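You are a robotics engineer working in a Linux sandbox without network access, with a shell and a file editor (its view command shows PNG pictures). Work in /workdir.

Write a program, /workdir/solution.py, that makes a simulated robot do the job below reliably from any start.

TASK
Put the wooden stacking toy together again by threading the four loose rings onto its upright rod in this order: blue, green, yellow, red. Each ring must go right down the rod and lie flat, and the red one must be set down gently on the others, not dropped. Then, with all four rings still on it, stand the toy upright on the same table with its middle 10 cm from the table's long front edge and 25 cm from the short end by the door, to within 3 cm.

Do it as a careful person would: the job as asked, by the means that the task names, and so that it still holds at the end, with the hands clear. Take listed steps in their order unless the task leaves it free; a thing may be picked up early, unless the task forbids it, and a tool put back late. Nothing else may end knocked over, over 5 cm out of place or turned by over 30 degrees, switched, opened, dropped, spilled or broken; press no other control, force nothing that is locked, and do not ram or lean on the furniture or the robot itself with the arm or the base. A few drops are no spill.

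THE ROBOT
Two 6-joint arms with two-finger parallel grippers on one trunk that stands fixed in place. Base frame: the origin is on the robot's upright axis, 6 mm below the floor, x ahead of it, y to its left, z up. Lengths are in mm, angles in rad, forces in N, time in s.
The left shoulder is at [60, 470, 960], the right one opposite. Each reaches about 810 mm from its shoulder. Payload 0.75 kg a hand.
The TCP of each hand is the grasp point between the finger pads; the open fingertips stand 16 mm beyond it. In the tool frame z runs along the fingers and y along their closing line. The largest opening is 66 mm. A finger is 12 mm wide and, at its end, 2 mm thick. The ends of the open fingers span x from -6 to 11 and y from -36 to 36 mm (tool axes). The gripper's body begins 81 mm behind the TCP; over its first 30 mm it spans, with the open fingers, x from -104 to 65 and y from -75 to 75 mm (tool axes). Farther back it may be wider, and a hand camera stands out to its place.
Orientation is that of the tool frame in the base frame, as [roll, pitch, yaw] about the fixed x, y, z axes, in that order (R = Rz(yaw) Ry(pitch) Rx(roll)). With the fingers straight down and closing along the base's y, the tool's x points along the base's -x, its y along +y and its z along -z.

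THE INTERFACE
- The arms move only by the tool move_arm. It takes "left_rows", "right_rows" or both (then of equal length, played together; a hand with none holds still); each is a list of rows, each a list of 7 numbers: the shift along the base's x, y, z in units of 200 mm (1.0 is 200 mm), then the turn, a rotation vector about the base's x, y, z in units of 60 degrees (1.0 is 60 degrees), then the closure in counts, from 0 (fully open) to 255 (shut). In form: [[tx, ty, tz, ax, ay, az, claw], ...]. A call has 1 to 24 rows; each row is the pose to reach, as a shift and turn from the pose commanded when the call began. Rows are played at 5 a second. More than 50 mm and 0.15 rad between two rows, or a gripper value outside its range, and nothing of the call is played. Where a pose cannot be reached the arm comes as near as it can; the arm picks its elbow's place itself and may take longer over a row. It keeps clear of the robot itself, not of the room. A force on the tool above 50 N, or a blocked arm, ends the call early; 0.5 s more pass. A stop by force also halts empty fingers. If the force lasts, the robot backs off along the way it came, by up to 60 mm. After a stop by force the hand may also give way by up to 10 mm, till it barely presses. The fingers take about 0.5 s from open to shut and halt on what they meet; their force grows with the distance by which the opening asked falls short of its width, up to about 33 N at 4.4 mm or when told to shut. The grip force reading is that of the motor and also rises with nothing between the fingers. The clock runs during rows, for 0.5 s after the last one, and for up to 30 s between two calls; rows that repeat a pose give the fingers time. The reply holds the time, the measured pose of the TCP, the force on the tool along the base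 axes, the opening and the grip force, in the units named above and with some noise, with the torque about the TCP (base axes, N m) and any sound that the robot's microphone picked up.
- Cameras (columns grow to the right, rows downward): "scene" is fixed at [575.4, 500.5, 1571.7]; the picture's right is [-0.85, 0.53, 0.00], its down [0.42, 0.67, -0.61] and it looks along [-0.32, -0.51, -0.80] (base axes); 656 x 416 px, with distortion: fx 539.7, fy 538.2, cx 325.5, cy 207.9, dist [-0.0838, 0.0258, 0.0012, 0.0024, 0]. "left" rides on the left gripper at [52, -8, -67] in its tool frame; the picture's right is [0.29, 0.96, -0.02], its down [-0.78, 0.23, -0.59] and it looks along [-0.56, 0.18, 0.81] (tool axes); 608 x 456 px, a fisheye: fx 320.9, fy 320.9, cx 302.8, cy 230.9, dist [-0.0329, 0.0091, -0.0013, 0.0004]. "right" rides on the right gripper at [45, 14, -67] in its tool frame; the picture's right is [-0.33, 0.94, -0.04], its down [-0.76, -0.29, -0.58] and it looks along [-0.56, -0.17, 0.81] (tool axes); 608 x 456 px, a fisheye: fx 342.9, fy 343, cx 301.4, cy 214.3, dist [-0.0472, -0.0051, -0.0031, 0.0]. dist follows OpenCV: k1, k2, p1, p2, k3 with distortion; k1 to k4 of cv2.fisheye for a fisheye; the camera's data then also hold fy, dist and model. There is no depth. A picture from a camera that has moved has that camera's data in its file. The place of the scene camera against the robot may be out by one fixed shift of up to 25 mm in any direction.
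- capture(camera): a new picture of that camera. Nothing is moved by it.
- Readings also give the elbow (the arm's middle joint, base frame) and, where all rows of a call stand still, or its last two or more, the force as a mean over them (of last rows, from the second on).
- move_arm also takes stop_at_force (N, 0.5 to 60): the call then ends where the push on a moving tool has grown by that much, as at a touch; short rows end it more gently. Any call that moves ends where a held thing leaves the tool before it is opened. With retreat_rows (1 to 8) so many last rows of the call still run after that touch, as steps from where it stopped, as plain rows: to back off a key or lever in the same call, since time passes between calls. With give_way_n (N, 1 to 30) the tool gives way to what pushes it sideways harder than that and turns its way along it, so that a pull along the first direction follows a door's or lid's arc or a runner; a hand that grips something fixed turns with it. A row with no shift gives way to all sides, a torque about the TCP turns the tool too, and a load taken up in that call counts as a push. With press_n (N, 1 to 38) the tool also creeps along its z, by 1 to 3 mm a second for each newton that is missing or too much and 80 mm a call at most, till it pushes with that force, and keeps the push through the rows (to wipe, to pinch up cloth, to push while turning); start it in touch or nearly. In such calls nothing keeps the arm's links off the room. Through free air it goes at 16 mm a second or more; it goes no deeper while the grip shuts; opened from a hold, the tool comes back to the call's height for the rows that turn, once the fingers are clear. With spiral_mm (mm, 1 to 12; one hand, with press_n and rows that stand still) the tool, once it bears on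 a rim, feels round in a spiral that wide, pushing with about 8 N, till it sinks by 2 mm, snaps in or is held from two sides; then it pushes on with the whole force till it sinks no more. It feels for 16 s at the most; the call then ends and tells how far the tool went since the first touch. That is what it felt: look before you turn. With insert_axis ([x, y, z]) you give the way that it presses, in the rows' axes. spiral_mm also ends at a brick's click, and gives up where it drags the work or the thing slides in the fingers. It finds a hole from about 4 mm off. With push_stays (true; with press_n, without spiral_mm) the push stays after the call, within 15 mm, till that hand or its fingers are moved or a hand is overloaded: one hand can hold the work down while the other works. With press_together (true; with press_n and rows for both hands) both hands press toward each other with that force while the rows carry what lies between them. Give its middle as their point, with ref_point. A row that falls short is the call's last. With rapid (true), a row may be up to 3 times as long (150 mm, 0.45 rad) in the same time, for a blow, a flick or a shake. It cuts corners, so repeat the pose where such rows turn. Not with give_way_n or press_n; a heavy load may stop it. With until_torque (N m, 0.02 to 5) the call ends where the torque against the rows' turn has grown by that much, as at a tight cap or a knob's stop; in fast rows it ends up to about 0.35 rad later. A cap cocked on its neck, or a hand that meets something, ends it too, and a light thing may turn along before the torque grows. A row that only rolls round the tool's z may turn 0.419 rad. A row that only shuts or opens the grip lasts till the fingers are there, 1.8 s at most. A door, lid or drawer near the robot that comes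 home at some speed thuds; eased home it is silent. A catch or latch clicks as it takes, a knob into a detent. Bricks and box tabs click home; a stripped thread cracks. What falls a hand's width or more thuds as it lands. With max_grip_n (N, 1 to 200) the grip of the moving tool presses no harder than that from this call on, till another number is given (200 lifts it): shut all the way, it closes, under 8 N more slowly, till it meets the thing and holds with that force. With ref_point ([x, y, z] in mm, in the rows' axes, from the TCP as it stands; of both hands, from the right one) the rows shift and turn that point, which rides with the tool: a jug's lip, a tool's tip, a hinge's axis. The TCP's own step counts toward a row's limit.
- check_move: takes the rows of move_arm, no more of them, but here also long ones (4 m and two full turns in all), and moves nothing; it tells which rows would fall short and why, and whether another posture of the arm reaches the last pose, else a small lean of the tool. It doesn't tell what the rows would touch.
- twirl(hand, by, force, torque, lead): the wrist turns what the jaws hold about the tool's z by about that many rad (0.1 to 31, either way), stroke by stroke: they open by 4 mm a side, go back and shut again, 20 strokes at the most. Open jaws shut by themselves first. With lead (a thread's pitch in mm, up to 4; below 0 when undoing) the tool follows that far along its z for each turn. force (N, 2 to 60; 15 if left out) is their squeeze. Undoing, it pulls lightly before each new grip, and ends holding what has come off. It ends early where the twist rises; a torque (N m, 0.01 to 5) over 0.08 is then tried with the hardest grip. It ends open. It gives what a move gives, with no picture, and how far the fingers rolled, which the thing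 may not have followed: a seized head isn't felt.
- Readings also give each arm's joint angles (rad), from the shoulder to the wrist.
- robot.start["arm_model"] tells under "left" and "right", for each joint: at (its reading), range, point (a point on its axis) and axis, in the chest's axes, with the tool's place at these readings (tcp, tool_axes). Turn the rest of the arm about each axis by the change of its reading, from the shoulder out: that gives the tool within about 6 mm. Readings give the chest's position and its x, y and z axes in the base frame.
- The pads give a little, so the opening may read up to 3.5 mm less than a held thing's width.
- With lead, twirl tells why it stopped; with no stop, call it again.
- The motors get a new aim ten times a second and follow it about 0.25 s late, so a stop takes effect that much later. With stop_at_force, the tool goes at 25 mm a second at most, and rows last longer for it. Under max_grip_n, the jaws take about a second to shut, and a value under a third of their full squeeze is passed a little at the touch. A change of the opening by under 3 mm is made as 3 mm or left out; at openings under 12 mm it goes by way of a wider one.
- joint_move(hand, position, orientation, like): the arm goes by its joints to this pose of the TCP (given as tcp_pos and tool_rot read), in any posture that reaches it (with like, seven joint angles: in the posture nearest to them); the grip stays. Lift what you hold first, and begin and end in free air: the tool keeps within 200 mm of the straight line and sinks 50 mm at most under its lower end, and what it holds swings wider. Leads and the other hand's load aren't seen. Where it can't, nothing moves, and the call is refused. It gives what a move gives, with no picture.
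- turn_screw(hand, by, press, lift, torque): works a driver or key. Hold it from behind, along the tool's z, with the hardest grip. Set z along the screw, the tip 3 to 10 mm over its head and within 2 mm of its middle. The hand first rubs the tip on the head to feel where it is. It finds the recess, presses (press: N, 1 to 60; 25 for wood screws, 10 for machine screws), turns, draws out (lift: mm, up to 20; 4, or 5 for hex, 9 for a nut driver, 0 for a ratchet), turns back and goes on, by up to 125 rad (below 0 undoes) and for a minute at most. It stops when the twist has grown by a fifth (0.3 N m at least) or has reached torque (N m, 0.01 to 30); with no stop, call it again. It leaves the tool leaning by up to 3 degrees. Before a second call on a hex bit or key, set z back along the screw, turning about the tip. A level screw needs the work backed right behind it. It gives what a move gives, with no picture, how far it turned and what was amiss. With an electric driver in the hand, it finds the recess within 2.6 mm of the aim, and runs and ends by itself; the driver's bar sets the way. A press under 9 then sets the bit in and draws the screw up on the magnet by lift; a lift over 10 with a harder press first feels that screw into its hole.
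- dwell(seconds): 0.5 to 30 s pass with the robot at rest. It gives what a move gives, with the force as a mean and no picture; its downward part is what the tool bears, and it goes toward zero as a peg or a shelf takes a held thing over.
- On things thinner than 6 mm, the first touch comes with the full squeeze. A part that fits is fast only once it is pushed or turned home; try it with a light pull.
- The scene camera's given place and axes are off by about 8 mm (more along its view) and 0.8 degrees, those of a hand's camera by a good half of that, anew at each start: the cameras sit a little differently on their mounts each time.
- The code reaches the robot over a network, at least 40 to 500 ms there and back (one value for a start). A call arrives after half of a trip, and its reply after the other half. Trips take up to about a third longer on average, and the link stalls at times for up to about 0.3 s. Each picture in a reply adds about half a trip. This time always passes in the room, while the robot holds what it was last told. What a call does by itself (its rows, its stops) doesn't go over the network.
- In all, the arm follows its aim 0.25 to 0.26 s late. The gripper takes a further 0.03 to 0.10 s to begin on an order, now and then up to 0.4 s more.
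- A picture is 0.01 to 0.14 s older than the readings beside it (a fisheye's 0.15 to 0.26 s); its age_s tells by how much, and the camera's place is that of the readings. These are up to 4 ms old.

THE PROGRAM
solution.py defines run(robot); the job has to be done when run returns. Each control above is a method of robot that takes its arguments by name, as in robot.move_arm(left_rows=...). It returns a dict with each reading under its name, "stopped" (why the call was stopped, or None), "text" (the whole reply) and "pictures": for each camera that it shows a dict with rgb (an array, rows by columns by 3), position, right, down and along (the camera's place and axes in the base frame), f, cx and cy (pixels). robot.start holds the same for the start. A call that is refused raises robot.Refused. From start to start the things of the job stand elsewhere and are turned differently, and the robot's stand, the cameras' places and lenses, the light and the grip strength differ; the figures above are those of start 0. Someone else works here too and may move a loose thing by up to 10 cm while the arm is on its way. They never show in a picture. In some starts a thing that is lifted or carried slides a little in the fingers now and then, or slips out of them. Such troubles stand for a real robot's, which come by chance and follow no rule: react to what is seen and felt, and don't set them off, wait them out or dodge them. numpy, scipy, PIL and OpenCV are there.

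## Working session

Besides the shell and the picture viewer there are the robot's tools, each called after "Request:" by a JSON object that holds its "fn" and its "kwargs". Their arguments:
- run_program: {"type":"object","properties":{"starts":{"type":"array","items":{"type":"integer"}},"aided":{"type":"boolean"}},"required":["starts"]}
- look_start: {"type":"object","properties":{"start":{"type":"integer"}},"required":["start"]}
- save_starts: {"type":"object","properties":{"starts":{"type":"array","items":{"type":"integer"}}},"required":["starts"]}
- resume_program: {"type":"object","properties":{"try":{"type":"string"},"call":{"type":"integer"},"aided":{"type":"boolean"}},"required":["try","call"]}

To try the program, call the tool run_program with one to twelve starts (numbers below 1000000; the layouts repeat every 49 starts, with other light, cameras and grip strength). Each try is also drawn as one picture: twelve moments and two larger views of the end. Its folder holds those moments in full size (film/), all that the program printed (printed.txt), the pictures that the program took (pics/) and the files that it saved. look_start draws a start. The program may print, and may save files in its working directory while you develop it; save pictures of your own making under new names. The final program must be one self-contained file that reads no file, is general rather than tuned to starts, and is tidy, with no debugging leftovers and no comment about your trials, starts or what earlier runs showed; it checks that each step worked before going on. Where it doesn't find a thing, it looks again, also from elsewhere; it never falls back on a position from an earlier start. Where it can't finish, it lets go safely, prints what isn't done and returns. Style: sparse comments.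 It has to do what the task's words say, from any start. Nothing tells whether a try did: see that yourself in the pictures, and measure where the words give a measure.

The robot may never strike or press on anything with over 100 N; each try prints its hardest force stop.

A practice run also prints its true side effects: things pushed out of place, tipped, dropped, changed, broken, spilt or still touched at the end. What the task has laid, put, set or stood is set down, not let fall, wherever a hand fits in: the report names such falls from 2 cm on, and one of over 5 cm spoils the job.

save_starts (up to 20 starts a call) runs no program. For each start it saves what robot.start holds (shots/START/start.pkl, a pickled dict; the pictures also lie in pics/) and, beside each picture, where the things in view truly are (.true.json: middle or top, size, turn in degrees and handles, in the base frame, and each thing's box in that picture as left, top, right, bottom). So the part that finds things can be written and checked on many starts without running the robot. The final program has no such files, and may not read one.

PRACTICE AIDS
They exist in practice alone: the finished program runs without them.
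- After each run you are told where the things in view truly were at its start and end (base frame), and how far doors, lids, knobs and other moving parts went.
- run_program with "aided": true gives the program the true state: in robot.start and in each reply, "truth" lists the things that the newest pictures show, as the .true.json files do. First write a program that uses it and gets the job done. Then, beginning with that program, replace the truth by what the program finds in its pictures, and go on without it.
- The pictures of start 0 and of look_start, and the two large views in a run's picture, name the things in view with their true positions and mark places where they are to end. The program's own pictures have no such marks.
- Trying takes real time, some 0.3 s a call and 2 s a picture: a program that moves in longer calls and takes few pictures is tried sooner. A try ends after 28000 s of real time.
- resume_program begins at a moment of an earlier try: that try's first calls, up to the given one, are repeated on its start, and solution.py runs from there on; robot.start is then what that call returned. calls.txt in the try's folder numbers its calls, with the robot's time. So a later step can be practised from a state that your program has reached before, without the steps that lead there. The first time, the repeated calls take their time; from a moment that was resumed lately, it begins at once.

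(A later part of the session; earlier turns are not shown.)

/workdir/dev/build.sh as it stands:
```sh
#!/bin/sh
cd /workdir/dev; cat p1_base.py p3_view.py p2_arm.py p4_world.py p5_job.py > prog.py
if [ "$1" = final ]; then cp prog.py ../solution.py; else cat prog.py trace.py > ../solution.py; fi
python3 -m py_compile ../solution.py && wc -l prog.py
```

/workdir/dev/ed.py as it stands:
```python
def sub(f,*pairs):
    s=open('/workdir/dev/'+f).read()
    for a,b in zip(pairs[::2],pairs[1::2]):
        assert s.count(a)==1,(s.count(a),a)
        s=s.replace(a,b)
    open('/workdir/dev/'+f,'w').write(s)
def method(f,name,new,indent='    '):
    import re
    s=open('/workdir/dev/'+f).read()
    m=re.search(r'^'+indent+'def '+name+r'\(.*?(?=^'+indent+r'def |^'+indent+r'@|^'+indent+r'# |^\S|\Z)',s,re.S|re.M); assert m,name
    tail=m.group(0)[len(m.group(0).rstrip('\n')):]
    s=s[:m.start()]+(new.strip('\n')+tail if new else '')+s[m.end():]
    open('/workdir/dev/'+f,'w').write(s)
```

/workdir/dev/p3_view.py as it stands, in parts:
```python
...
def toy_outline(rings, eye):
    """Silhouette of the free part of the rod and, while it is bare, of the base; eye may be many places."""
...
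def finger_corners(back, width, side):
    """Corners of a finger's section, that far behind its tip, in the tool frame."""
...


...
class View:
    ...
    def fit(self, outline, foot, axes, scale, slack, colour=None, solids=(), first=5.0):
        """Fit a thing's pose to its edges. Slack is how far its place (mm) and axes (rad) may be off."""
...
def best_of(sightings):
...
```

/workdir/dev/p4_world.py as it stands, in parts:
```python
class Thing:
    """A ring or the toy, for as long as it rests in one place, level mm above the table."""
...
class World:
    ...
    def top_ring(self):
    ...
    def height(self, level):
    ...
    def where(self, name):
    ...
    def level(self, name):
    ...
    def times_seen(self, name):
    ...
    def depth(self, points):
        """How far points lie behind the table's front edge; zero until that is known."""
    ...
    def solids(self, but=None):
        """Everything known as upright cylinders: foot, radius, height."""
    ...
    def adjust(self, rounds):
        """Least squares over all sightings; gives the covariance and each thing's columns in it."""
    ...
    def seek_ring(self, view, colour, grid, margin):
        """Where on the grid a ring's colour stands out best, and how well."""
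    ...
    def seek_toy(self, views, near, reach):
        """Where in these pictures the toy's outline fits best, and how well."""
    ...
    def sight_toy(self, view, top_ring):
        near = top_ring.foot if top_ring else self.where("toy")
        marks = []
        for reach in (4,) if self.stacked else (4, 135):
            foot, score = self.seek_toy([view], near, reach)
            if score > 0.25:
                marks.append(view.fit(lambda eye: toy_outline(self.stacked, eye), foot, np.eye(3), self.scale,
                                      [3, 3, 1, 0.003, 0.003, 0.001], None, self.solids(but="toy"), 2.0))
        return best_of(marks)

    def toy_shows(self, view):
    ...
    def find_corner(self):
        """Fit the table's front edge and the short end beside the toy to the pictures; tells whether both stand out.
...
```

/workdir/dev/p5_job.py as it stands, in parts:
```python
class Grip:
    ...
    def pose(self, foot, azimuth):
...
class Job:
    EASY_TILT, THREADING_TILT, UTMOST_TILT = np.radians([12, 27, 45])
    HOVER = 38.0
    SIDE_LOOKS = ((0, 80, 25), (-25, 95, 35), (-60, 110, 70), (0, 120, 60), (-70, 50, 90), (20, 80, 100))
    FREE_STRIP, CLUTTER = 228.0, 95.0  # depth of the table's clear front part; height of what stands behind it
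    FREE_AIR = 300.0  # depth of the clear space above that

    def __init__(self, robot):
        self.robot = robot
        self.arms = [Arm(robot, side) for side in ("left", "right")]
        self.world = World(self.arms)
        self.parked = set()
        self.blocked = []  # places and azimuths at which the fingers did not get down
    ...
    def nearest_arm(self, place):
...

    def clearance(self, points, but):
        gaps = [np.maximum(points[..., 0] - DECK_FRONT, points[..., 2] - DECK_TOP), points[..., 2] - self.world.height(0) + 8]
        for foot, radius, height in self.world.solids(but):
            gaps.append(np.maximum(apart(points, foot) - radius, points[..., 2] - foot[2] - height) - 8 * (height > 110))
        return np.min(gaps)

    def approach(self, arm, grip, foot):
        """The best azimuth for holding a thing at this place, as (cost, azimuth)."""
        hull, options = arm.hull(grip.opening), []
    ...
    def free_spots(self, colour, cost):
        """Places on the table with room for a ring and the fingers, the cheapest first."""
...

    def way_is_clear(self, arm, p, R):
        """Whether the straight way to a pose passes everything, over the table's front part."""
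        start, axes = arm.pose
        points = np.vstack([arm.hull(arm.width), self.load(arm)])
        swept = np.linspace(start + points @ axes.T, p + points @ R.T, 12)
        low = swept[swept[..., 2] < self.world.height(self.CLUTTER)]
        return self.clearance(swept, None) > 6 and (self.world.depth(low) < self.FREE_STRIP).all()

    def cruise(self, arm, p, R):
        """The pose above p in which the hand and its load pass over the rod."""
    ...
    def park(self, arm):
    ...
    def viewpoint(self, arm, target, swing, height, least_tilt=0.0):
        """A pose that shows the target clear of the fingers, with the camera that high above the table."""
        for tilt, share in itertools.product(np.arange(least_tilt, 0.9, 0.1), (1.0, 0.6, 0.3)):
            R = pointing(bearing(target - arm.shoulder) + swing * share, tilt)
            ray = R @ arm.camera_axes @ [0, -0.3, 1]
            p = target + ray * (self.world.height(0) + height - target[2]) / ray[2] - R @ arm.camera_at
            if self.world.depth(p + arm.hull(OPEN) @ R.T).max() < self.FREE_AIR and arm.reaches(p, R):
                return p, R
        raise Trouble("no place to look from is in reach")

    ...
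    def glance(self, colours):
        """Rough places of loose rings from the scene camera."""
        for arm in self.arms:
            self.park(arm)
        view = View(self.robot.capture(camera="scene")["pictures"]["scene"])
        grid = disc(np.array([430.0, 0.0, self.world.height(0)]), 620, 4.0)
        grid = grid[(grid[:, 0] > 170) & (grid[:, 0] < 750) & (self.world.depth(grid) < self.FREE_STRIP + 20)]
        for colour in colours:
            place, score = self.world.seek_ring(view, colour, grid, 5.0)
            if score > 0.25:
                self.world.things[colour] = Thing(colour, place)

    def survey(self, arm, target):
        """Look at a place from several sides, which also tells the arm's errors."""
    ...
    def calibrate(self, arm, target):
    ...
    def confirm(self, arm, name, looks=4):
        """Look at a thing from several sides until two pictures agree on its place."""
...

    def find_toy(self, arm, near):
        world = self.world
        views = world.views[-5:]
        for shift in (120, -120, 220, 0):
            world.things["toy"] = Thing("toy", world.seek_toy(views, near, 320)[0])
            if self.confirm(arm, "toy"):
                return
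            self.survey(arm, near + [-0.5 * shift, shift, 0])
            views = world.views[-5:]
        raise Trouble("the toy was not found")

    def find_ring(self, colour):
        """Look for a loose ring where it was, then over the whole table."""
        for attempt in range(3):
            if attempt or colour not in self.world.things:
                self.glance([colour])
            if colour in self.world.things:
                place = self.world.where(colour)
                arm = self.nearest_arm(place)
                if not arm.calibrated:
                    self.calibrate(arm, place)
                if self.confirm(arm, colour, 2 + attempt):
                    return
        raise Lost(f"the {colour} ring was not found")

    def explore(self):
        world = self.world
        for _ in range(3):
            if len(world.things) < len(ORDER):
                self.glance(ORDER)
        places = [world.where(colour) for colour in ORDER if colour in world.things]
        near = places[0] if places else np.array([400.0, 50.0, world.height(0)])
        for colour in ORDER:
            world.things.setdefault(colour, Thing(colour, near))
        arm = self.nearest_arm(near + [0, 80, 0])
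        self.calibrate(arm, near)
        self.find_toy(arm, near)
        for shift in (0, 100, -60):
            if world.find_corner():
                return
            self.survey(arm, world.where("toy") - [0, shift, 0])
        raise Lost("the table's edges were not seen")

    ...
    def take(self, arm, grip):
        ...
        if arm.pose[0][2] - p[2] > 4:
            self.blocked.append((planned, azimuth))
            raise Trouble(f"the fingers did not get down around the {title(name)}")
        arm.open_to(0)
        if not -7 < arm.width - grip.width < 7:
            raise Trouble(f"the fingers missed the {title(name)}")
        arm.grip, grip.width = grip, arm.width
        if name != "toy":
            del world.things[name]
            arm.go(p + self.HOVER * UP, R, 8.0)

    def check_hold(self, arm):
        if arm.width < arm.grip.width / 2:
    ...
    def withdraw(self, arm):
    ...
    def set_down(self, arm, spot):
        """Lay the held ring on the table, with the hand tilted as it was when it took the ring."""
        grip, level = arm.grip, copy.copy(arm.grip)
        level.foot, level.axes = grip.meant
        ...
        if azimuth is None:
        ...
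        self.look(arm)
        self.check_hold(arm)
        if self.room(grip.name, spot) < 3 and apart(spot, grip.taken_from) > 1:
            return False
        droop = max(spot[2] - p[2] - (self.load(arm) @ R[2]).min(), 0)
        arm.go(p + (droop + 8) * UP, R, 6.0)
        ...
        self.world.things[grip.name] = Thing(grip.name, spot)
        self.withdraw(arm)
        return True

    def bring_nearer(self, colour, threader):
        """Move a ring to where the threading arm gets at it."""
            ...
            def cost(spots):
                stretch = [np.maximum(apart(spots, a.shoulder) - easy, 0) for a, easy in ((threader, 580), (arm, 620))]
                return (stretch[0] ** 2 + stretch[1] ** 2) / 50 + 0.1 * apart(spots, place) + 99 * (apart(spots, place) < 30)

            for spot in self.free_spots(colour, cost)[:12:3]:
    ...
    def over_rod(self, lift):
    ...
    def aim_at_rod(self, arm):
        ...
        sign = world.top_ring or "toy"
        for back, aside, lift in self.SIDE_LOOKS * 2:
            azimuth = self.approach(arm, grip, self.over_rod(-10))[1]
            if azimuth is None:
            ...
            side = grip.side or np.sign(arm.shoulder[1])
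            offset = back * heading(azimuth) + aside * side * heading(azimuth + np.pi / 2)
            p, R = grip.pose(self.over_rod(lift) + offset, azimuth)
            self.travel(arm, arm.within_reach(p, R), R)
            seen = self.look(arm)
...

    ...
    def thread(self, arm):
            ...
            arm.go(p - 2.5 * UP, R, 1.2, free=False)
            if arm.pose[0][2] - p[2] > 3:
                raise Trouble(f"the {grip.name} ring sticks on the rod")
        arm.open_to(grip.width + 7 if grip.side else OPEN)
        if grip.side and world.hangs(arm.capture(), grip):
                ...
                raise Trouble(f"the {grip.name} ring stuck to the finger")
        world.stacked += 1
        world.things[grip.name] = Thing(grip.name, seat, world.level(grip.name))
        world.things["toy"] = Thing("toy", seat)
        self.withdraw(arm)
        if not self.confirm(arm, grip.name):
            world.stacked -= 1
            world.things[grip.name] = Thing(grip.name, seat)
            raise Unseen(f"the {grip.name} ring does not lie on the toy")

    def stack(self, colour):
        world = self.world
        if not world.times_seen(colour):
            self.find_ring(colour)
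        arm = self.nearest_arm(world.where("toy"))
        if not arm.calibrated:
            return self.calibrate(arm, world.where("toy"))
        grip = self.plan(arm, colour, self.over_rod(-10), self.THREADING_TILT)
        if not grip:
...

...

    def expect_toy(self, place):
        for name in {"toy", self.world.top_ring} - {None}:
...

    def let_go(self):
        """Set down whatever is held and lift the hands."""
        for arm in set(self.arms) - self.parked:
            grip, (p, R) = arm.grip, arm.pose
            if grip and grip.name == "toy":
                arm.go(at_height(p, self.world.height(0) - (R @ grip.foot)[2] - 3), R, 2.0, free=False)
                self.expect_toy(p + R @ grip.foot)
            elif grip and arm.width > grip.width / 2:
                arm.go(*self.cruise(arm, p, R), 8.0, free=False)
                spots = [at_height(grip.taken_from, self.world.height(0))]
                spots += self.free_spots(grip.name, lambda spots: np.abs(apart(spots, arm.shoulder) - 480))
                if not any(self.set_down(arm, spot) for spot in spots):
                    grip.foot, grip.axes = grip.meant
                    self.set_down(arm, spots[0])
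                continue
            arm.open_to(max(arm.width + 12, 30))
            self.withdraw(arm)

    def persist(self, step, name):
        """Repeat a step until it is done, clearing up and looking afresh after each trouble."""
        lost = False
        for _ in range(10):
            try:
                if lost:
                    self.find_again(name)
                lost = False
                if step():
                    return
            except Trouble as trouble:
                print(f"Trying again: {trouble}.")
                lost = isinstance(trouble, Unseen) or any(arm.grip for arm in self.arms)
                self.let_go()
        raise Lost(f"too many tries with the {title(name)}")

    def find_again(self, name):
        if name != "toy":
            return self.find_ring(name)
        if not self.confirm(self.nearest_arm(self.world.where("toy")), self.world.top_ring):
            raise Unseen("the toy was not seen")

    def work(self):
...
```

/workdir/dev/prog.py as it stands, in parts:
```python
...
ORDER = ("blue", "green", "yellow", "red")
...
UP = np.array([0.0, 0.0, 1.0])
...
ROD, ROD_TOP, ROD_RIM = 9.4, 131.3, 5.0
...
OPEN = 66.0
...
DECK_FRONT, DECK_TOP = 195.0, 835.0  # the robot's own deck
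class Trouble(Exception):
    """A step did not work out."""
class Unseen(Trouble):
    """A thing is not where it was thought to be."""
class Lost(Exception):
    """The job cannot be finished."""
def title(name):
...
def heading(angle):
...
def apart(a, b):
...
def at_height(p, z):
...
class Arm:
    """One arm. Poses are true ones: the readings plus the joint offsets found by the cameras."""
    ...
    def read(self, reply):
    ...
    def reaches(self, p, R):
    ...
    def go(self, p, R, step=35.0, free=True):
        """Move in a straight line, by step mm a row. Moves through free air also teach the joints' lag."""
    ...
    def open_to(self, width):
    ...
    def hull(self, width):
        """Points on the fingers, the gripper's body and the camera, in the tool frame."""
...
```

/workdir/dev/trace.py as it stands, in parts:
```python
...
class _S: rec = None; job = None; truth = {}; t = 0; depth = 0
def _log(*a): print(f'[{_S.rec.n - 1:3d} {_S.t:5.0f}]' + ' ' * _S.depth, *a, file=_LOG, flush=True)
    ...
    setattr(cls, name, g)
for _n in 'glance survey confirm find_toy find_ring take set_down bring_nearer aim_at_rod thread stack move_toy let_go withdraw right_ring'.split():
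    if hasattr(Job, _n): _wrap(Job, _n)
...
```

```bash
cd /workdir/dev; cat > e8.py <<'EOF'
from ed import *
sub('p4_world.py',
"""        near = top_ring.foot if top_ring else self.where("toy")
        marks = []
        for reach in (4,) if self.stacked else (4, 135):
            foot, score = self.seek_toy([view], near, reach)
            if score > 0.25:
                marks.append(view.fit(lambda eye: toy_outline(self.stacked, eye), foot, np.eye(3), self.scale,
                                      [3, 3, 1, 0.003, 0.003, 0.001], None, self.solids(but="toy"), 2.0))
        return best_of(marks)
""",
"""        near = top_ring.foot if top_ring else self.where("toy")
        marks = []
        for reach in (4,) if self.stacked else (4, 135):
            foot, score = self.seek_toy([view], near, reach)
            if score > 0.25:
                marks.append(view.fit(lambda eye: toy_outline(self.stacked, eye), foot, np.eye(3), self.scale,
                                      [3, 3, 1, 0.003, 0.003, 0.001], None, self.solids(but="toy"), 2.0))
        return best_of(mark for mark in marks if mark.seen > 0.6 or apart(mark.foot, near) < 12)
""")
sub('p5_job.py',
"""    SIDE_LOOKS = ((0, 80, 25), (-25, 95, 35), (-60, 110, 70), (0, 120, 60), (-70, 50, 90), (20, 80, 100))
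""",
"""    SIDE_LOOKS = ((0, 80, 25), (-25, 95, 35), (0, 170, 50), (-60, 110, 70), (0, 120, 60), (-70, 50, 90),
                  (20, 80, 100), (0, 90, 25))  # of a held ring from the rod's top: ahead, aside, above
""",
"""        for back, aside, lift in self.SIDE_LOOKS * 2:
""","""        for ahead, aside, lift in self.SIDE_LOOKS:
""",
"""            offset = back * heading(azimuth) + aside * side * heading(azimuth + np.pi / 2)
            p, R = grip.pose(self.over_rod(lift) + offset, azimuth)
""",
"""            offset = ahead * heading(azimuth) + aside * side * heading(azimuth + np.pi / 2)
            p, R = grip.pose(self.over_rod(lift) + offset, azimuth)
            if not self.in_free_air(arm, p, R):
                continue
""",
"""            if self.world.depth(p + arm.hull(OPEN) @ R.T).max() < self.FREE_AIR and arm.reaches(p, R):
""","""            if self.in_free_air(arm, p, R) and arm.reaches(p, R):
""",
"""    def way_is_clear(self, arm, p, R):
""","""    def in_free_air(self, arm, p, R):
        return self.world.depth(p + arm.hull(OPEN) @ R.T).max() < self.FREE_AIR

    def way_is_clear(self, arm, p, R):
""",
'''        """Rough places of loose rings from the scene camera."""''','''        """Rough places of rings from the scene camera."""''',
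"""            place, score = self.world.seek_ring(view, colour, grid, 5.0)
            if score > 0.25:
                self.world.things[colour] = Thing(colour, place)
""","""            level = self.world.level(colour)
            place, score = self.world.seek_ring(view, colour, grid + level * UP, 5.0)
            if score > 0.25:
                self.world.things[colour] = Thing(colour, place, level)
""",
"""            del world.things[name]
            arm.go(p + self.HOVER * UP, R, 8.0)
""","""            del world.things[name]
            arm.go(p + self.HOVER * UP, R, 8.0)
            self.check_hold(arm)
""",
"""            if arm.pose[0][2] - p[2] > 3:
                raise Trouble(f"the {grip.name} ring sticks on the rod")
""","""            self.check_hold(arm)
            if arm.pose[0][2] - p[2] > 3:
                raise Trouble(f"the {grip.name} ring sticks on the rod")
""",
"""        world.stacked += 1
        world.things[grip.name] = Thing(grip.name, seat, world.level(grip.name))
        world.things["toy"] = Thing("toy", seat)
        self.withdraw(arm)
        if not self.confirm(arm, grip.name):
            world.stacked -= 1
            world.things[grip.name] = Thing(grip.name, seat)
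            raise Unseen(f"the {grip.name} ring does not lie on the toy")
""","""        self.withdraw(arm)
        if not self.lies_on_toy(arm, grip.name):
            raise Unseen(f"the {grip.name} ring does not lie on the toy")
""",
"""        if not world.times_seen(colour):
            self.find_ring(colour)
        arm = self.nearest_arm(world.where("toy"))
""","""        if not world.times_seen(colour):
            self.find_ring(colour)
        if colour == world.top_ring:
            return True
        arm = self.nearest_arm(world.where("toy"))
""",
"""        self.calibrate(arm, near)
        self.find_toy(arm, near)
""","""        self.calibrate(arm, near)
        self.find_toy(near)
""")
method('p5_job.py','find_toy','''
    def arm_for(self, place):
        arm = self.nearest_arm(place)
        if not arm.calibrated:
            self.calibrate(arm, place)
        return arm

    def expect_toy(self, place):
        for name in {"toy", self.world.top_ring} - {None}:
            self.world.things[name] = Thing(name, place, self.world.level(name))

    def find_toy(self, arm, near):
        """Search widely for the toy: by its top ring, or by its outline while it is bare."""
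        world = self.world
        for shift in (120, -120, 220, 0):
            if world.stacked:
                self.glance([world.top_ring])
                self.expect_toy(world.where(world.top_ring))
            else:
                self.expect_toy(world.seek_toy(world.views[-5:], near, 320)[0])
            if self.confirm(arm, world.top_ring or "toy"):
                return
            self.survey(arm, near + [-0.5 * shift, shift, 0])
        raise Lost("the toy was not found")

    def lies_on_toy(self, arm, colour):
        """Look whether the next ring lies flat on the stack, and count it if so."""
        world = self.world
        views, things = list(world.views), dict(world.things)
        world.stacked += 1
        self.expect_toy(world.where("toy"))
        try:
            if self.confirm(arm, colour):
                return True
        except Trouble as trouble:
            print(f"Could not look at the toy: {trouble}.")
        world.stacked -= 1
        world.views, world.things = views, things
        world.adjust(2)
        return False
''')
method('p5_job.py','find_ring','''
    def find_ring(self, colour):
        """Look for the next ring where it was, then over the whole table."""
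        world = self.world
        for attempt in range(3):
            if attempt or colour not in world.things:
                self.glance([colour])
            if colour in world.things:
                place = world.where(colour)
                arm = self.arm_for(place)
                if apart(place, world.where("toy")) < 80 and self.lies_on_toy(arm, colour):
                    return
                if self.confirm(arm, colour, 2 + attempt):
                    return
        raise Lost(f"the {colour} ring was not found")

    def find_again(self, name):
        world = self.world
        if name not in ("toy", world.top_ring):
            self.find_ring(name)
        place = world.where("toy")
        arm = self.arm_for(place)
        if not self.confirm(arm, world.top_ring or "toy"):
            self.find_toy(arm, place)
''')
s=open('p5_job.py').read()
s=s.replace("        self.find_toy(near)\n","        self.find_toy(arm, near)\n")
i=s.rindex('    def expect_toy(')
s=s[:i]+'''    def let_go(self):
        """Set down whatever is held and lift the hands."""
        world = self.world
        for arm in set(self.arms) - self.parked:
            grip, (p, R) = arm.grip, arm.pose
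            if grip:
                arm.open_to(0)
            holds = grip and arm.width > grip.width / 2
            if holds and grip.name != "toy":
                self.put_back(arm)
                continue
            if holds:
                arm.go(at_height(p, world.height(0) - (R @ grip.foot)[2] - 3), R, 2.0, free=False)
            if grip and grip.name == "toy":
                self.expect_toy(p + R @ grip.foot)
            arm.grip = None
            arm.open_to(max(arm.width + 12, 30))
            if p[2] < world.height(ROD_TOP) + 20:
                self.withdraw(arm)

    def put_back(self, arm):
        grip = arm.grip
        arm.go(*self.cruise(arm, *arm.pose), 8.0, free=False)
        spots = [at_height(grip.taken_from, self.world.height(0))]
        spots += self.free_spots(grip.name, lambda spots: np.abs(apart(spots, arm.shoulder) - 480))
        if not any(self.set_down(arm, spot) for spot in spots):
            raise Trouble(f"there is no room for the {grip.name} ring")

    def persist(self, step, name):
        """Repeat a step until it is done, clearing up and looking afresh after each trouble."""
        troubled = lost = False
        for _ in range(10):
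            try:
                if troubled:
                    self.let_go()
                if lost:
                    self.find_again(name)
                troubled = lost = False
                if step():
                    return
            except Trouble as trouble:
                print(f"Trying again: {trouble}.")
                troubled = True
                lost = lost or isinstance(trouble, Unseen) or any(arm.grip for arm in self.arms)
        raise Lost(f"too many tries with the {title(name)}")

    def work(self):
        self.explore()
        for colour in ORDER:
            self.persist(lambda: self.stack(colour), colour)
        self.world.find_corner()
        self.persist(self.move_toy, "toy")

    def clear_hands(self):
        for _ in range(3):
            try:
                self.let_go()
                for arm in self.arms:
                    self.park(arm)
                return
            except Trouble as trouble:
                print(f"The hands are not clear yet: {trouble}.")


def run(robot):
    job = Job(robot)
    try:
        job.work()
        print("Done: all four rings are on the toy, and it stands at its place.")
    except (Trouble, Lost) as trouble:
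        left = [f"thread the {colour} ring" for colour in ORDER[job.world.stacked:]] + ["stand the toy at its place"]
        print(f"Stopped: {trouble}. Not done: {', '.join(left)}.")
    job.clear_hands()
'''
open('p5_job.py','w').write(s)
EOF
cp -r /workdir/dev /tmp/dev_before_e8; python3 e8.py && sed -i "s/right_ring'/right_ring lies_on_toy find_again put_back'/" trace.py && ./build.sh && awk 'length>120{print FILENAME": "FNR": "length}' p*.py
```

```text
1354 prog.py
p2_arm.py: 150: 121
p5_job.py: 60: 126
p5_job.py: 62: 121
p5_job.py: 187: 124
p5_job.py: 377: 125
prog.py: 483: 121
prog.py: 839: 126
prog.py: 841: 121
prog.py: 966: 124
prog.py: 1156: 125
```

```bash
cd /workdir/dev; grep -n "def " p5_job.py | awk -F'def ' '{print $2}' | cut -d'(' -f1 | tr '\n' ' '; echo; for n in 60 62 187 377; do sed -n ${n}p p5_job.py; done; sed -n 150p p2_arm.py; grep -n "lies_on_toy" trace.py
```

```text
__init__ pose tip_height __init__ nearest_arm clearance approach plan room free_spots load in_free_air way_is_clear cruise travel fly park viewpoint look glance survey calibrate confirm arm_for expect_toy find_toy lies_on_toy find_ring find_again explore take check_hold withdraw set_down bring_nearer cost over_rod aim_at_rod lined_up check_ring thread stack move_toy let_go put_back persist work clear_hands run 
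        gaps = [np.maximum(points[..., 0] - DECK_FRONT, points[..., 2] - DECK_TOP), points[..., 2] - self.world.height(0) + 8]
            gaps.append(np.maximum(apart(points, foot) - radius, points[..., 2] - foot[2] - height) - 8 * (height > 110))
        for swing, height, tilt in ((0.0, 400, 0.0), (1.2, 380, 0.0), (0.6, 330, 0.3), (-0.3, 330, 0.25), (-1.0, 350, 0.0)):
                return (stretch[0] ** 2 + stretch[1] ** 2) / 50 + 0.1 * apart(spots, place) + 99 * (apart(spots, place) < 30)
        fingers = [finger_corners(back, width + 22 * (back > 45), side) for back in range(0, 81, 10) for side in (-1, 1)]
45:for _n in 'glance survey confirm find_toy find_ring take set_down bring_nearer aim_at_rod thread stack move_toy let_go withdraw right_ring lies_on_toy find_again put_back'.split():
```

```bash
cd /workdir/dev; cat > e9.py <<'EOF'
from ed import *
sub('p2_arm.py',
"""        fingers = [finger_corners(back, width + 22 * (back > 45), side) for back in range(0, 81, 10) for side in (-1, 1)]
""","""        fingers = [finger_corners(back, width + 22 * (back > 45), side)
                   for back in range(0, 81, 10) for side in (-1, 1)]
""")
method('p5_job.py','clearance','''
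    def clearance(self, points, but):
        x, z = points[..., 0], points[..., 2]
        gaps = [np.maximum(x - DECK_FRONT, z - DECK_TOP), z - self.world.height(0) + 8]
        for foot, radius, height in self.world.solids(but):
            gaps.append(np.maximum(apart(points, foot) - radius, z - foot[2] - height) - 8 * (height > 110))
        return np.min(gaps)
''')
sub('p5_job.py',
"""        for swing, height, tilt in ((0.0, 400, 0.0), (1.2, 380, 0.0), (0.6, 330, 0.3), (-0.3, 330, 0.25), (-1.0, 350, 0.0)):
""","""        for swing, height, tilt in self.SURVEY:
""",
"""    HOVER = 38.0
""","""    HOVER = 38.0
    SURVEY = ((0.0, 400, 0.0), (1.2, 380, 0.0), (0.6, 330, 0.3), (-0.3, 330, 0.25), (-1.0, 350, 0.0))
""",
"""                stretch = [np.maximum(apart(spots, a.shoulder) - easy, 0) for a, easy in ((threader, 580), (arm, 620))]
                return (stretch[0] ** 2 + stretch[1] ** 2) / 50 + 0.1 * apart(spots, place) + 99 * (apart(spots, place) < 30)
""","""                stretch = sum(np.maximum(apart(spots, which.shoulder) - easy, 0) ** 2
                              for which, easy in ((threader, 580), (arm, 620)))
                return stretch / 50 + 0.1 * apart(spots, place) + 99 * (apart(spots, place) < 30)
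""",
"""            if world.find_corner():
                return
""","""            if world.find_corner():
                return True
""",
"""        self.explore()
""","""        self.persist(self.explore, "toy")
""")
EOF
python3 e9.py
cat > slip.py <<'EOF'


class _K: left = None; rng = None; events = 0
_play = Arm.play
def _slip_play(arm, waypoints):
    if _K.rng is None:
        _K.rng = np.random.default_rng(int(abs(np.sum(arm.robot.start['left_tcp_pos'])) * 10)); _K.left = _K.rng.integers(1, 20)
    if arm.grip and len(waypoints) > 1 and np.linalg.norm(waypoints[-1][0] - arm.command[0]) > 5 and arm.width > 8 and arm.claw > 250:
        _K.left -= 1
        if _K.left == 0:
            k = _K.rng.integers(1, len(waypoints)); _play(arm, waypoints[:k])
            _K.events += 1; _K.left = _K.rng.integers(8, 24) if _K.events < 2 else -1
            _log('SLIP', arm.grip.name, arm.pose[0], 'above table', round(arm.pose[0][2] - _S.job.world.height(0)))
            print('SLIP', arm.grip.name)
            arm.claw = np.clip(255 * (1 - (arm.width + 14) / OPEN), 0, 255); _play(arm, [arm.command] * 3)
            arm.claw = 255.0; _play(arm, [arm.command] * 2)
            raise Trouble('simulated slip')
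    return _play(arm, waypoints)
Arm.play = _slip_play
EOF
cat > build.sh <<'EOF'
#!/bin/sh
cd /workdir/dev; cat p1_base.py p3_view.py p2_arm.py p4_world.py p5_job.py > prog.py
if [ "$1" = final ]; then cp prog.py ../solution.py; else cat prog.py trace.py $1 > ../solution.py; fi
python3 -m py_compile ../solution.py && wc -l prog.py; awk 'length>120{print "long line "FNR": "length}' prog.py
EOF
./build.sh
```

```text
1358 prog.py
```

Request:
{"fn": "run_program", "kwargs": {"starts": [100,101,102,103,104,105,106,107,108,109,110,111], "aided": false}}

```text
start 100: the program ran to its end; ended at 324 s after 146 calls; force stops 0; side effects: none; picture: runs/022_start100/film.png
truly, at the start (base frame, mm): blue ring middle [330.0, 139.0, 736.0], turned 138.0 degrees; stacking rings middle [257.0, 237.0, 792.0], turned 132.0 degrees; green ring middle [404.0, 66.0, 736.0], turned 138.0 degrees; yellow ring middle [511.0, 14.0, 736.0], turned 124.0 degrees; red ring middle [448.0, 173.0, 736.0], turned -159.0 degrees; press table top [984.0, -43.0, 726.0], turned -42.0 degrees; heat press platen middle [635.0, 383.0, 993.0], turned to 49.9 degrees (shut 0.0, open 50.0); heat press power switch middle [628.0, 133.0, 804.0], turned to -0.0 degrees (shut 0.0, open 48.0)
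truly, at the end (base frame, mm): blue ring middle [411.0, 124.0, 749.0], turned 145.0 degrees; stacking rings middle [410.0, 124.0, 792.0], turned 137.0 degrees; green ring middle [412.0, 123.0, 770.0], turned 145.0 degrees; yellow ring middle [411.0, 124.0, 791.0], turned 124.0 degrees; red ring middle [411.0, 125.0, 812.0], turned -166.0 degrees; press table top [984.0, -43.0, 726.0], turned -42.0 degrees; heat press platen middle [635.0, 383.0, 993.0], turned to 49.9 degrees (shut 0.0, open 50.0)
truly, parts that move: heat press platen turns from 0 (shut) to 50 (open) degrees: 49.9 at the start, 49.9 to 49.9 on the way, 49.9 at the end; heat press power switch turns from 0 (shut) to 48 (open) degrees: -0 at the start, -0 to -0 on the way, -0 at the end
Done: all four rings are on the toy, and it stands at its place.

start 101: the program ran to its end; ended at 264 s after 141 calls; force stops 0; side effects: none; picture: runs/022_start101/film.png
truly, at the start (base frame, mm): blue ring middle [391.0, 129.0, 760.0], turned 134.0 degrees; stacking rings middle [309.0, 227.0, 817.0], turned 43.0 degrees; green ring middle [463.0, 48.0, 760.0], turned 134.0 degrees; yellow ring middle [531.0, -24.0, 760.0], turned 148.0 degrees; red ring middle [522.0, 149.0, 760.0], turned 156.0 degrees; heat press platen middle [717.0, 352.0, 1022.0], turned to 49.9 degrees (shut 0.0, open 50.0)
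truly, at the end (base frame, mm): blue ring middle [464.0, 113.0, 773.0], turned 139.0 degrees; stacking rings middle [465.0, 112.0, 817.0], turned 46.0 degrees; green ring middle [465.0, 113.0, 794.0], turned 140.0 degrees; yellow ring middle [467.0, 112.0, 816.0], turned 173.0 degrees; red ring middle [465.0, 110.0, 837.0], turned 149.0 degrees; press table top [1049.0, -111.0, 749.0], turned -46.0 degrees
truly, parts that move: heat press platen turns from 0 (shut) to 50 (open) degrees: 49.9 at the start, 49.9 to 49.9 on the way, 49.9 at the end; heat press power switch turns from 0 (shut) to 48 (open) degrees: -0 at the start, -0 to -0 on the way, -0 at the end
Done: all four rings are on the toy, and it stands at its place.

start 102: the program ran to its end; ended at 340 s after 180 calls; force stops 0; side effects: none; picture: runs/022_start102/film.png
truly, at the start (base frame, mm): blue ring middle [422.0, 90.0, 751.0], turned 135.0 degrees; stacking rings middle [349.0, 191.0, 807.0], turned 146.0 degrees; green ring middle [492.0, 13.0, 751.0], turned 135.0 degrees; yellow ring middle [588.0, -84.0, 751.0], turned 50.0 degrees; red ring middle [520.0, 128.0, 751.0], turned 47.0 degrees; press table top [1061.0, -129.0, 741.0], turned -45.0 degrees; heat press platen middle [738.0, 315.0, 1009.0], turned to 49.9 degrees (shut 0.0, open 50.0)
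truly, at the end (base frame, mm): blue ring middle [498.0, 70.0, 764.0], turned 135.0 degrees; stacking rings middle [499.0, 70.0, 807.0], turned 145.0 degrees; green ring middle [499.0, 70.0, 785.0], turned 132.0 degrees; yellow ring middle [497.0, 69.0, 806.0], turned 68.0 degrees; red ring middle [499.0, 69.0, 827.0], turned 38.0 degrees; press table top [1061.0, -129.0, 741.0], turned -45.0 degrees
truly, parts that move: heat press platen turns from 0 (shut) to 50 (open) degrees: 49.9 at the start, 49.9 to 49.9 on the way, 49.9 at the end; heat press power switch turns from 0 (shut) to 48 (open) degrees: -0 at the start, -0 to -0 on the way, -0 at the end; mug press left jaw slides from 0 (shut) to 8 (open) mm: 0 at the start, 0 to 0 on the way, 0 at the end
Done: all four rings are on the toy, and it stands at its place.

start 103: the program ran to its end; ended at 349 s after 179 calls; force stops 0; side effects: none; picture: runs/022_start103/film.png
truly, at the start (base frame, mm): blue ring middle [409.0, 82.0, 734.0], turned 136.0 degrees; stacking rings middle [332.0, 183.0, 789.0], turned 145.0 degrees; green ring middle [480.0, 5.0, 734.0], turned 136.0 degrees; yellow ring middle [560.0, -66.0, 734.0], turned 119.0 degrees; red ring middle [538.0, 116.0, 734.0], turned 178.0 degrees; press table top [1056.0, -134.0, 724.0], turned -44.0 degrees
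truly, at the end (base frame, mm): blue ring middle [489.0, 64.0, 747.0], turned 140.0 degrees; stacking rings middle [488.0, 64.0, 789.0], turned 148.0 degrees; green ring middle [489.0, 63.0, 768.0], turned 137.0 degrees; yellow ring middle [488.0, 64.0, 788.0], turned 140.0 degrees; red ring middle [487.0, 63.0, 809.0], turned 170.0 degrees; press table top [1056.0, -134.0, 724.0], turned -44.0 degrees
truly, parts that move: heat press platen turns from 0 (shut) to 50 (open) degrees: 49.9 at the start, 49.9 to 49.9 on the way, 49.9 at the end; heat press power switch turns from 0 (shut) to 48 (open) degrees: -0 at the start, -0 to -0 on the way, -0 at the end
Done: all four rings are on the toy, and it stands at its place.

start 104: the program ran to its end; ended at 248 s after 147 calls; force stops 0; side effects: none; picture: runs/022_start104/film.png
truly, at the start (base frame, mm): blue ring middle [389.0, 182.0, 755.0], turned 140.0 degrees; stacking rings middle [325.0, 288.0, 811.0], turned 138.0 degrees; green ring middle [485.0, 122.0, 755.0], turned -131.0 degrees; yellow ring middle [564.0, 23.0, 755.0], turned 131.0 degrees; red ring middle [493.0, 238.0, 755.0], turned -119.0 degrees; press table top [1046.0, 24.0, 744.0], turned -40.0 degrees; heat press platen middle [683.0, 436.0, 1013.0], turned to 49.9 degrees (shut 0.0, open 50.0)
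truly, at the end (base frame, mm): blue ring middle [471.0, 172.0, 768.0], turned 142.0 degrees; stacking rings middle [471.0, 170.0, 811.0], turned 137.0 degrees; green ring middle [471.0, 170.0, 789.0], turned -135.0 degrees; yellow ring middle [470.0, 172.0, 810.0], turned 136.0 degrees; red ring middle [471.0, 171.0, 831.0], turned -127.0 degrees; press table top [1046.0, 24.0, 744.0], turned -40.0 degrees; heat press platen middle [683.0, 436.0, 1013.0], turned to 49.9 degrees (shut 0.0, open 50.0)
truly, parts that move: heat press platen turns from 0 (shut) to 50 (open) degrees: 49.9 at the start, 49.9 to 49.9 on the way, 49.9 at the end; heat press power switch turns from 0 (shut) to 48 (open) degrees: -0 at the start, -0 to -0 on the way, -0 at the end
Done: all four rings are on the toy, and it stands at its place.

start 105: the program ran to its end; ended at 311 s after 178 calls; force stops 0; side effects: none; picture: runs/022_start105/film.png
truly, at the start (base frame, mm): blue ring middle [380.0, 43.0, 755.0], turned 131.0 degrees; stacking rings middle [299.0, 146.0, 811.0], turned 21.0 degrees; green ring middle [446.0, -41.0, 755.0], turned 131.0 degrees; yellow ring middle [530.0, -106.0, 755.0], turned -35.0 degrees; red ring middle [489.0, 77.0, 755.0], turned -6.0 degrees; press table top [1012.0, -231.0, 744.0], turned -49.0 degrees; heat press platen middle [716.0, 243.0, 1012.0], turned to 49.9 degrees (shut 0.0, open 50.0)
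truly, at the end (base frame, mm): blue ring middle [455.0, 24.0, 768.0], turned 131.0 degrees; stacking rings middle [455.0, 23.0, 811.0], turned 26.0 degrees; green ring middle [456.0, 23.0, 789.0], turned 134.0 degrees; yellow ring middle [454.0, 20.0, 810.0], turned -13.0 degrees; red ring middle [456.0, 22.0, 831.0], turned -12.0 degrees; press table top [1012.0, -231.0, 744.0], turned -49.0 degrees
truly, parts that move: heat press platen turns from 0 (shut) to 50 (open) degrees: 49.9 at the start, 49.9 to 49.9 on the way, 49.9 at the end; heat press power switch turns from 0 (shut) to 48 (open) degrees: -0 at the start, -0 to -0 on the way, -0 at the end; mug press left jaw slides from 0 (shut) to 8 (open) mm: 0 at the start, 0 to 0 on the way, 0 at the end
Done: all four rings are on the toy, and it stands at its place.

start 106: the program ran to its end; ended at 284 s after 142 calls; force stops 0; side effects: none; picture: runs/022_start106/film.png
truly, at the start (base frame, mm): blue ring middle [345.0, 118.0, 725.0], turned 133.0 degrees; stacking rings middle [287.0, 220.0, 780.0], turned 125.0 degrees; green ring middle [412.0, 39.0, 725.0], turned 133.0 degrees; yellow ring middle [498.0, -27.0, 725.0], turned 43.0 degrees; red ring middle [446.0, 160.0, 725.0], turned -7.0 degrees; press table top [973.0, -119.0, 714.0], turned -47.0 degrees; heat press platen middle [667.0, 331.0, 980.0], turned to 49.9 degrees (shut 0.0, open 50.0)
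truly, at the end (base frame, mm): blue ring middle [422.0, 95.0, 737.0], turned 137.0 degrees; stacking rings middle [423.0, 95.0, 780.0], turned 128.0 degrees; green ring middle [425.0, 94.0, 758.0], turned 135.0 degrees; yellow ring middle [426.0, 95.0, 779.0], turned 62.0 degrees; red ring middle [424.0, 93.0, 800.0], turned -19.0 degrees; press table top [973.0, -119.0, 714.0], turned -47.0 degrees; heat press platen middle [667.0, 331.0, 980.0], turned to 49.9 degrees (shut 0.0, open 50.0)
truly, parts that move: heat press platen turns from 0 (shut) to 50 (open) degrees: 49.9 at the start, 49.9 to 49.9 on the way, 49.9 at the end; heat press power switch turns from 0 (shut) to 48 (open) degrees: -0 at the start, -0 to -0 on the way, -0 at the end; dial turns from 0 (shut) to 355 (open) degrees: 0 at the start, 0 to 0 on the way, 0 at the end
Done: all four rings are on the toy, and it stands at its place.

start 107: the program ran to its end; ended at 281 s after 155 calls; force stops 0; side effects: none; picture: runs/022_start107/film.png
truly, at the start (base frame, mm): blue ring middle [363.0, -196.0, 776.0], turned 95.0 degrees; stacking rings middle [372.0, -45.0, 835.0], turned -97.0 degrees; green ring middle [367.0, -307.0, 776.0], turned 95.0 degrees; yellow ring middle [428.0, -427.0, 776.0], turned 135.0 degrees; red ring middle [479.0, -258.0, 776.0], turned 110.0 degrees; heat press power switch middle [591.0, -418.0, 848.0], turned to -0.0 degrees (shut 0.0, open 48.0)
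truly, at the end (base frame, mm): blue ring middle [404.0, -248.0, 790.0], turned 86.0 degrees; stacking rings middle [403.0, -249.0, 835.0], turned -117.0 degrees; green ring middle [405.0, -248.0, 812.0], turned 99.0 degrees; yellow ring middle [404.0, -247.0, 834.0], turned 164.0 degrees; red ring middle [405.0, -251.0, 856.0], turned 115.0 degrees; taped coaster middle [428.0, -598.0, 767.0], turned 96.0 degrees; heat press power switch middle [591.0, -418.0, 848.0], turned to -0.0 degrees (shut 0.0, open 48.0)
truly, parts that move: heat press power switch turns from 0 (shut) to 48 (open) degrees: -0 at the start, -0 to -0 on the way, -0 at the end; heat press platen turns from 0 (shut) to 50 (open) degrees: 49.9 at the start, 49.9 to 49.9 on the way, 49.9 at the end
Trying again: the green ring has moved.
Done: all four rings are on the toy, and it stands at its place.

start 108: the program ran to its end; ended at 372 s after 179 calls; force stops 0; side effects: none; picture: runs/022_start108/film.png
truly, at the start (base frame, mm): blue ring middle [357.0, 106.0, 740.0], turned 131.0 degrees; stacking rings middle [287.0, 214.0, 795.0], turned 124.0 degrees; green ring middle [423.0, 23.0, 740.0], turned 131.0 degrees; yellow ring middle [516.0, -67.0, 740.0], turned -67.0 degrees; red ring middle [471.0, 147.0, 740.0], turned 120.0 degrees; press table top [991.0, -165.0, 729.0], turned -49.0 degrees; heat press platen middle [691.0, 308.0, 998.0], turned to 49.9 degrees (shut 0.0, open 50.0)
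truly, at the end (base frame, mm): blue ring middle [432.0, 84.0, 752.0], turned 137.0 degrees; stacking rings middle [432.0, 84.0, 795.0], turned 127.0 degrees; green ring middle [432.0, 85.0, 774.0], turned 150.0 degrees; yellow ring middle [432.0, 83.0, 795.0], turned -51.0 degrees; red ring middle [432.0, 84.0, 816.0], turned 113.0 degrees; press table top [991.0, -165.0, 729.0], turned -49.0 degrees
truly, parts that move: heat press platen turns from 0 (shut) to 50 (open) degrees: 49.9 at the start, 49.9 to 49.9 on the way, 49.9 at the end; heat press power switch turns from 0 (shut) to 48 (open) degrees: -0 at the start, -0 to -0 on the way, -0 at the end
Done: all four rings are on the toy, and it stands at its place.

start 109: the program ran to its end; ended at 295 s after 145 calls; force stops 0; side effects: none; picture: runs/022_start109/film.png
truly, at the start (base frame, mm): blue ring middle [369.0, 170.0, 750.0], turned 137.0 degrees; stacking rings middle [299.0, 267.0, 805.0], turned 128.0 degrees; green ring middle [440.0, 97.0, 750.0], turned 137.0 degrees; yellow ring middle [520.0, 14.0, 750.0], turned 69.0 degrees; red ring middle [496.0, 198.0, 750.0], turned 73.0 degrees; heat press platen middle [679.0, 408.0, 1004.0], turned to 49.9 degrees (shut 0.0, open 50.0)
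truly, at the end (base frame, mm): blue ring middle [450.0, 152.0, 763.0], turned 143.0 degrees; stacking rings middle [449.0, 151.0, 805.0], turned 130.0 degrees; green ring middle [448.0, 150.0, 784.0], turned 146.0 degrees; yellow ring middle [449.0, 149.0, 804.0], turned 74.0 degrees; red ring middle [450.0, 151.0, 825.0], turned 67.0 degrees; press table top [1010.0, -20.0, 740.0], turned -43.0 degrees; heat press platen middle [679.0, 408.0, 1004.0], turned to 49.9 degrees (shut 0.0, open 50.0)
truly, parts that move: heat press platen turns from 0 (shut) to 50 (open) degrees: 49.9 at the start, 49.9 to 49.9 on the way, 49.9 at the end; heat press power switch turns from 0 (shut) to 48 (open) degrees: -0 at the start, -0 to -0 on the way, -0 at the end
Done: all four rings are on the toy, and it stands at its place.

start 110: the program ran to its end; ended at 334 s after 156 calls; force stops 0; side effects: none; picture: runs/022_start110/film.png
truly, at the start (base frame, mm): blue ring middle [352.0, 104.0, 744.0], turned 137.0 degrees; stacking rings middle [264.0, 214.0, 799.0], turned -119.0 degrees; green ring middle [423.0, 29.0, 744.0], turned 137.0 degrees; yellow ring middle [505.0, -44.0, 744.0], turned 43.0 degrees; red ring middle [479.0, 135.0, 744.0], turned 124.0 degrees; press table top [998.0, -94.0, 733.0], turned -43.0 degrees; heat press platen middle [665.0, 340.0, 999.0], turned to 49.9 degrees (shut 0.0, open 50.0); heat press middle [668.0, 308.0, 811.0], turned -43.0 degrees
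truly, at the end (base frame, mm): blue ring middle [430.0, 86.0, 756.0], turned 142.0 degrees; stacking rings middle [430.0, 85.0, 799.0], turned -119.0 degrees; green ring middle [431.0, 85.0, 777.0], turned 142.0 degrees; yellow ring middle [430.0, 85.0, 798.0], turned 47.0 degrees; red ring middle [431.0, 86.0, 819.0], turned 118.0 degrees; press table top [998.0, -94.0, 733.0], turned -43.0 degrees; heat press platen middle [665.0, 340.0, 999.0], turned to 49.9 degrees (shut 0.0, open 50.0)
truly, parts that move: heat press platen turns from 0 (shut) to 50 (open) degrees: 49.9 at the start, 49.9 to 49.9 on the way, 49.9 at the end; heat press power switch turns from 0 (shut) to 48 (open) degrees: -0 at the start, -0 to -0 on the way, -0 at the end
Done: all four rings are on the toy, and it stands at its place.

start 111: the program ran to its end; ended at 365 s after 191 calls; force stops 0; side effects: none; picture: runs/022_start111/film.png
truly, at the start (base frame, mm): blue ring middle [442.0, 54.0, 770.0], turned 130.0 degrees; stacking rings middle [380.0, 184.0, 827.0], turned 123.0 degrees; green ring middle [507.0, -31.0, 770.0], turned 130.0 degrees; yellow ring middle [574.0, -98.0, 770.0], turned 114.0 degrees; red ring middle [577.0, 76.0, 770.0], turned 62.0 degrees; press table top [1078.0, -233.0, 759.0], turned -50.0 degrees
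truly, at the end (base frame, mm): blue ring middle [514.0, 31.0, 783.0], turned 135.0 degrees; stacking rings middle [513.0, 29.0, 827.0], turned 120.0 degrees; green ring middle [515.0, 31.0, 805.0], turned 156.0 degrees; yellow ring middle [515.0, 29.0, 826.0], turned 129.0 degrees; red ring middle [515.0, 29.0, 848.0], turned 66.0 degrees; press table top [1078.0, -233.0, 759.0], turned -50.0 degrees
truly, parts that move: heat press platen turns from 0 (shut) to 50 (open) degrees: 49.9 at the start, 49.9 to 49.9 on the way, 49.9 at the end; heat press power switch turns from 0 (shut) to 48 (open) degrees: -0 at the start, -0 to -0 on the way, -0 at the end
Trying again: the fingers did not get down around the red ring.
Done: all four rings are on the toy, and it stands at its place.
```

```bash
cd /workdir; ls runs/022_start107 | grep -v pkl; cat runs/022_start107/printed.txt; cat dev/common.py; ls shots | tr '\n' ' '; cat shots/9/pics/*scene*.true.json | head -c 1500
```

```text
calls.txt
film
film.png
log.txt
pics
printed.txt
solution.py
Trying again: the green ring has moved.
Done: all four rings are on the toy, and it stands at its place.
import json, pickle, numpy as np, os
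def load(s):
    st=pickle.load(open(f'/workdir/shots/{s}/start.pkl','rb'))
    T={}
    for c in ('scene','left','right'):
        for t in json.load(open(f'/workdir/shots/{s}/pics/000_{c}.true.json'))['things']:
            T.setdefault(t['name'],t)
    return st,T
def table_frame(T):
    t=T['press table']; a=np.radians(t['yaw']); u=np.array([np.cos(a),np.sin(a)]); v=np.array([-u[1],u[0]])
    c=np.array(t['top'][:2])-u*t['size'][0]/2-v*t['size'][1]/2
    return c,u,v,t['top'][2]
import glob, cv2
def calls(run):
    out=[]
    for f in sorted(glob.glob(f'/workdir/runs/{run}*/call_*.pkl')):
        n,kw,d=pickle.load(open(f,'rb'))
        for p in d['pictures'].values(): p['rgb']=cv2.imdecode(p['rgb'],1)
        out.append((n,kw,d))
    return out
0 1 10 11 12 13 14 15 16 17 18 19 2 20 21 22 23 24 25 26 27 28 29 3 30 31 32 33 34 35 36 37 38 39 4 40 41 42 43 44 45 46 47 48 5 6 7 8 9 {"time_s": 0.0, "things": [{"name": "blue ring", "centre": [363.0, -196.0, 776.0], "size": [112.0, 106.0, 22.0], "yaw": 95.0, "tilt": 0, "foot_top_z": [765.0, 787.0], "box": [372, 273, 426, 320]}, {"name": "stacking rings", "centre": [372.0, -45.0, 835.0], "size": [119.0, 119.0, 139.0], "yaw": -97.0, "tilt": 0, "foot_top_z": [765.0, 905.0], "box": [305, 231, 360, 296]}, {"name": "green ring", "centre": [367.0, -307.0, 776.0], "size": [98.0, 94.0, 22.0], "yaw": 95.0, "tilt": 0, "foot_top_z": [765.0, 787.0], "box": [428, 288, 477, 333]}, {"name": "yellow ring", "centre": [428.0, -427.0, 776.0], "size": [85.0, 81.0, 22.0], "yaw": 135.0, "tilt": 0, "foot_top_z": [765.0, 787.0], "box": [495, 285, 538, 323]}, {"name": "red ring", "centre": [479.0, -258.0, 776.0], "size": [59.0, 56.0, 22.0], "yaw": 110.0, "tilt": 0, "foot_top_z": [765.0, 787.0], "box": [427, 250, 455, 276]}, {"name": "press table",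 "top": [736.0, -818.0, 765.0], "size": [1655.0, 701.0], "yaw": -85.0}, {"name": "heat press power switch", "centre": [591.0, -418.0, 848.0], "handles": [[590.0, -416.0, 852.0]], "moves": "turns", "axis": [1.0, 0.09, 0.0], "pivot": [591.0, -424.0, 835.0], "now": -0.0, "shut_open": [0.0, 48.0], "box": [527, 220, 534, 231]}, {"name": "taped coaster", "centre": [428.0, -598.0, 767.0], "size": [98.0, 98.0, 4.0], "yaw": 96.0, "tilt": 0, "foot_top_z": [765.0, 769.0], "box": [574, 306, 629, 352]}]}
```

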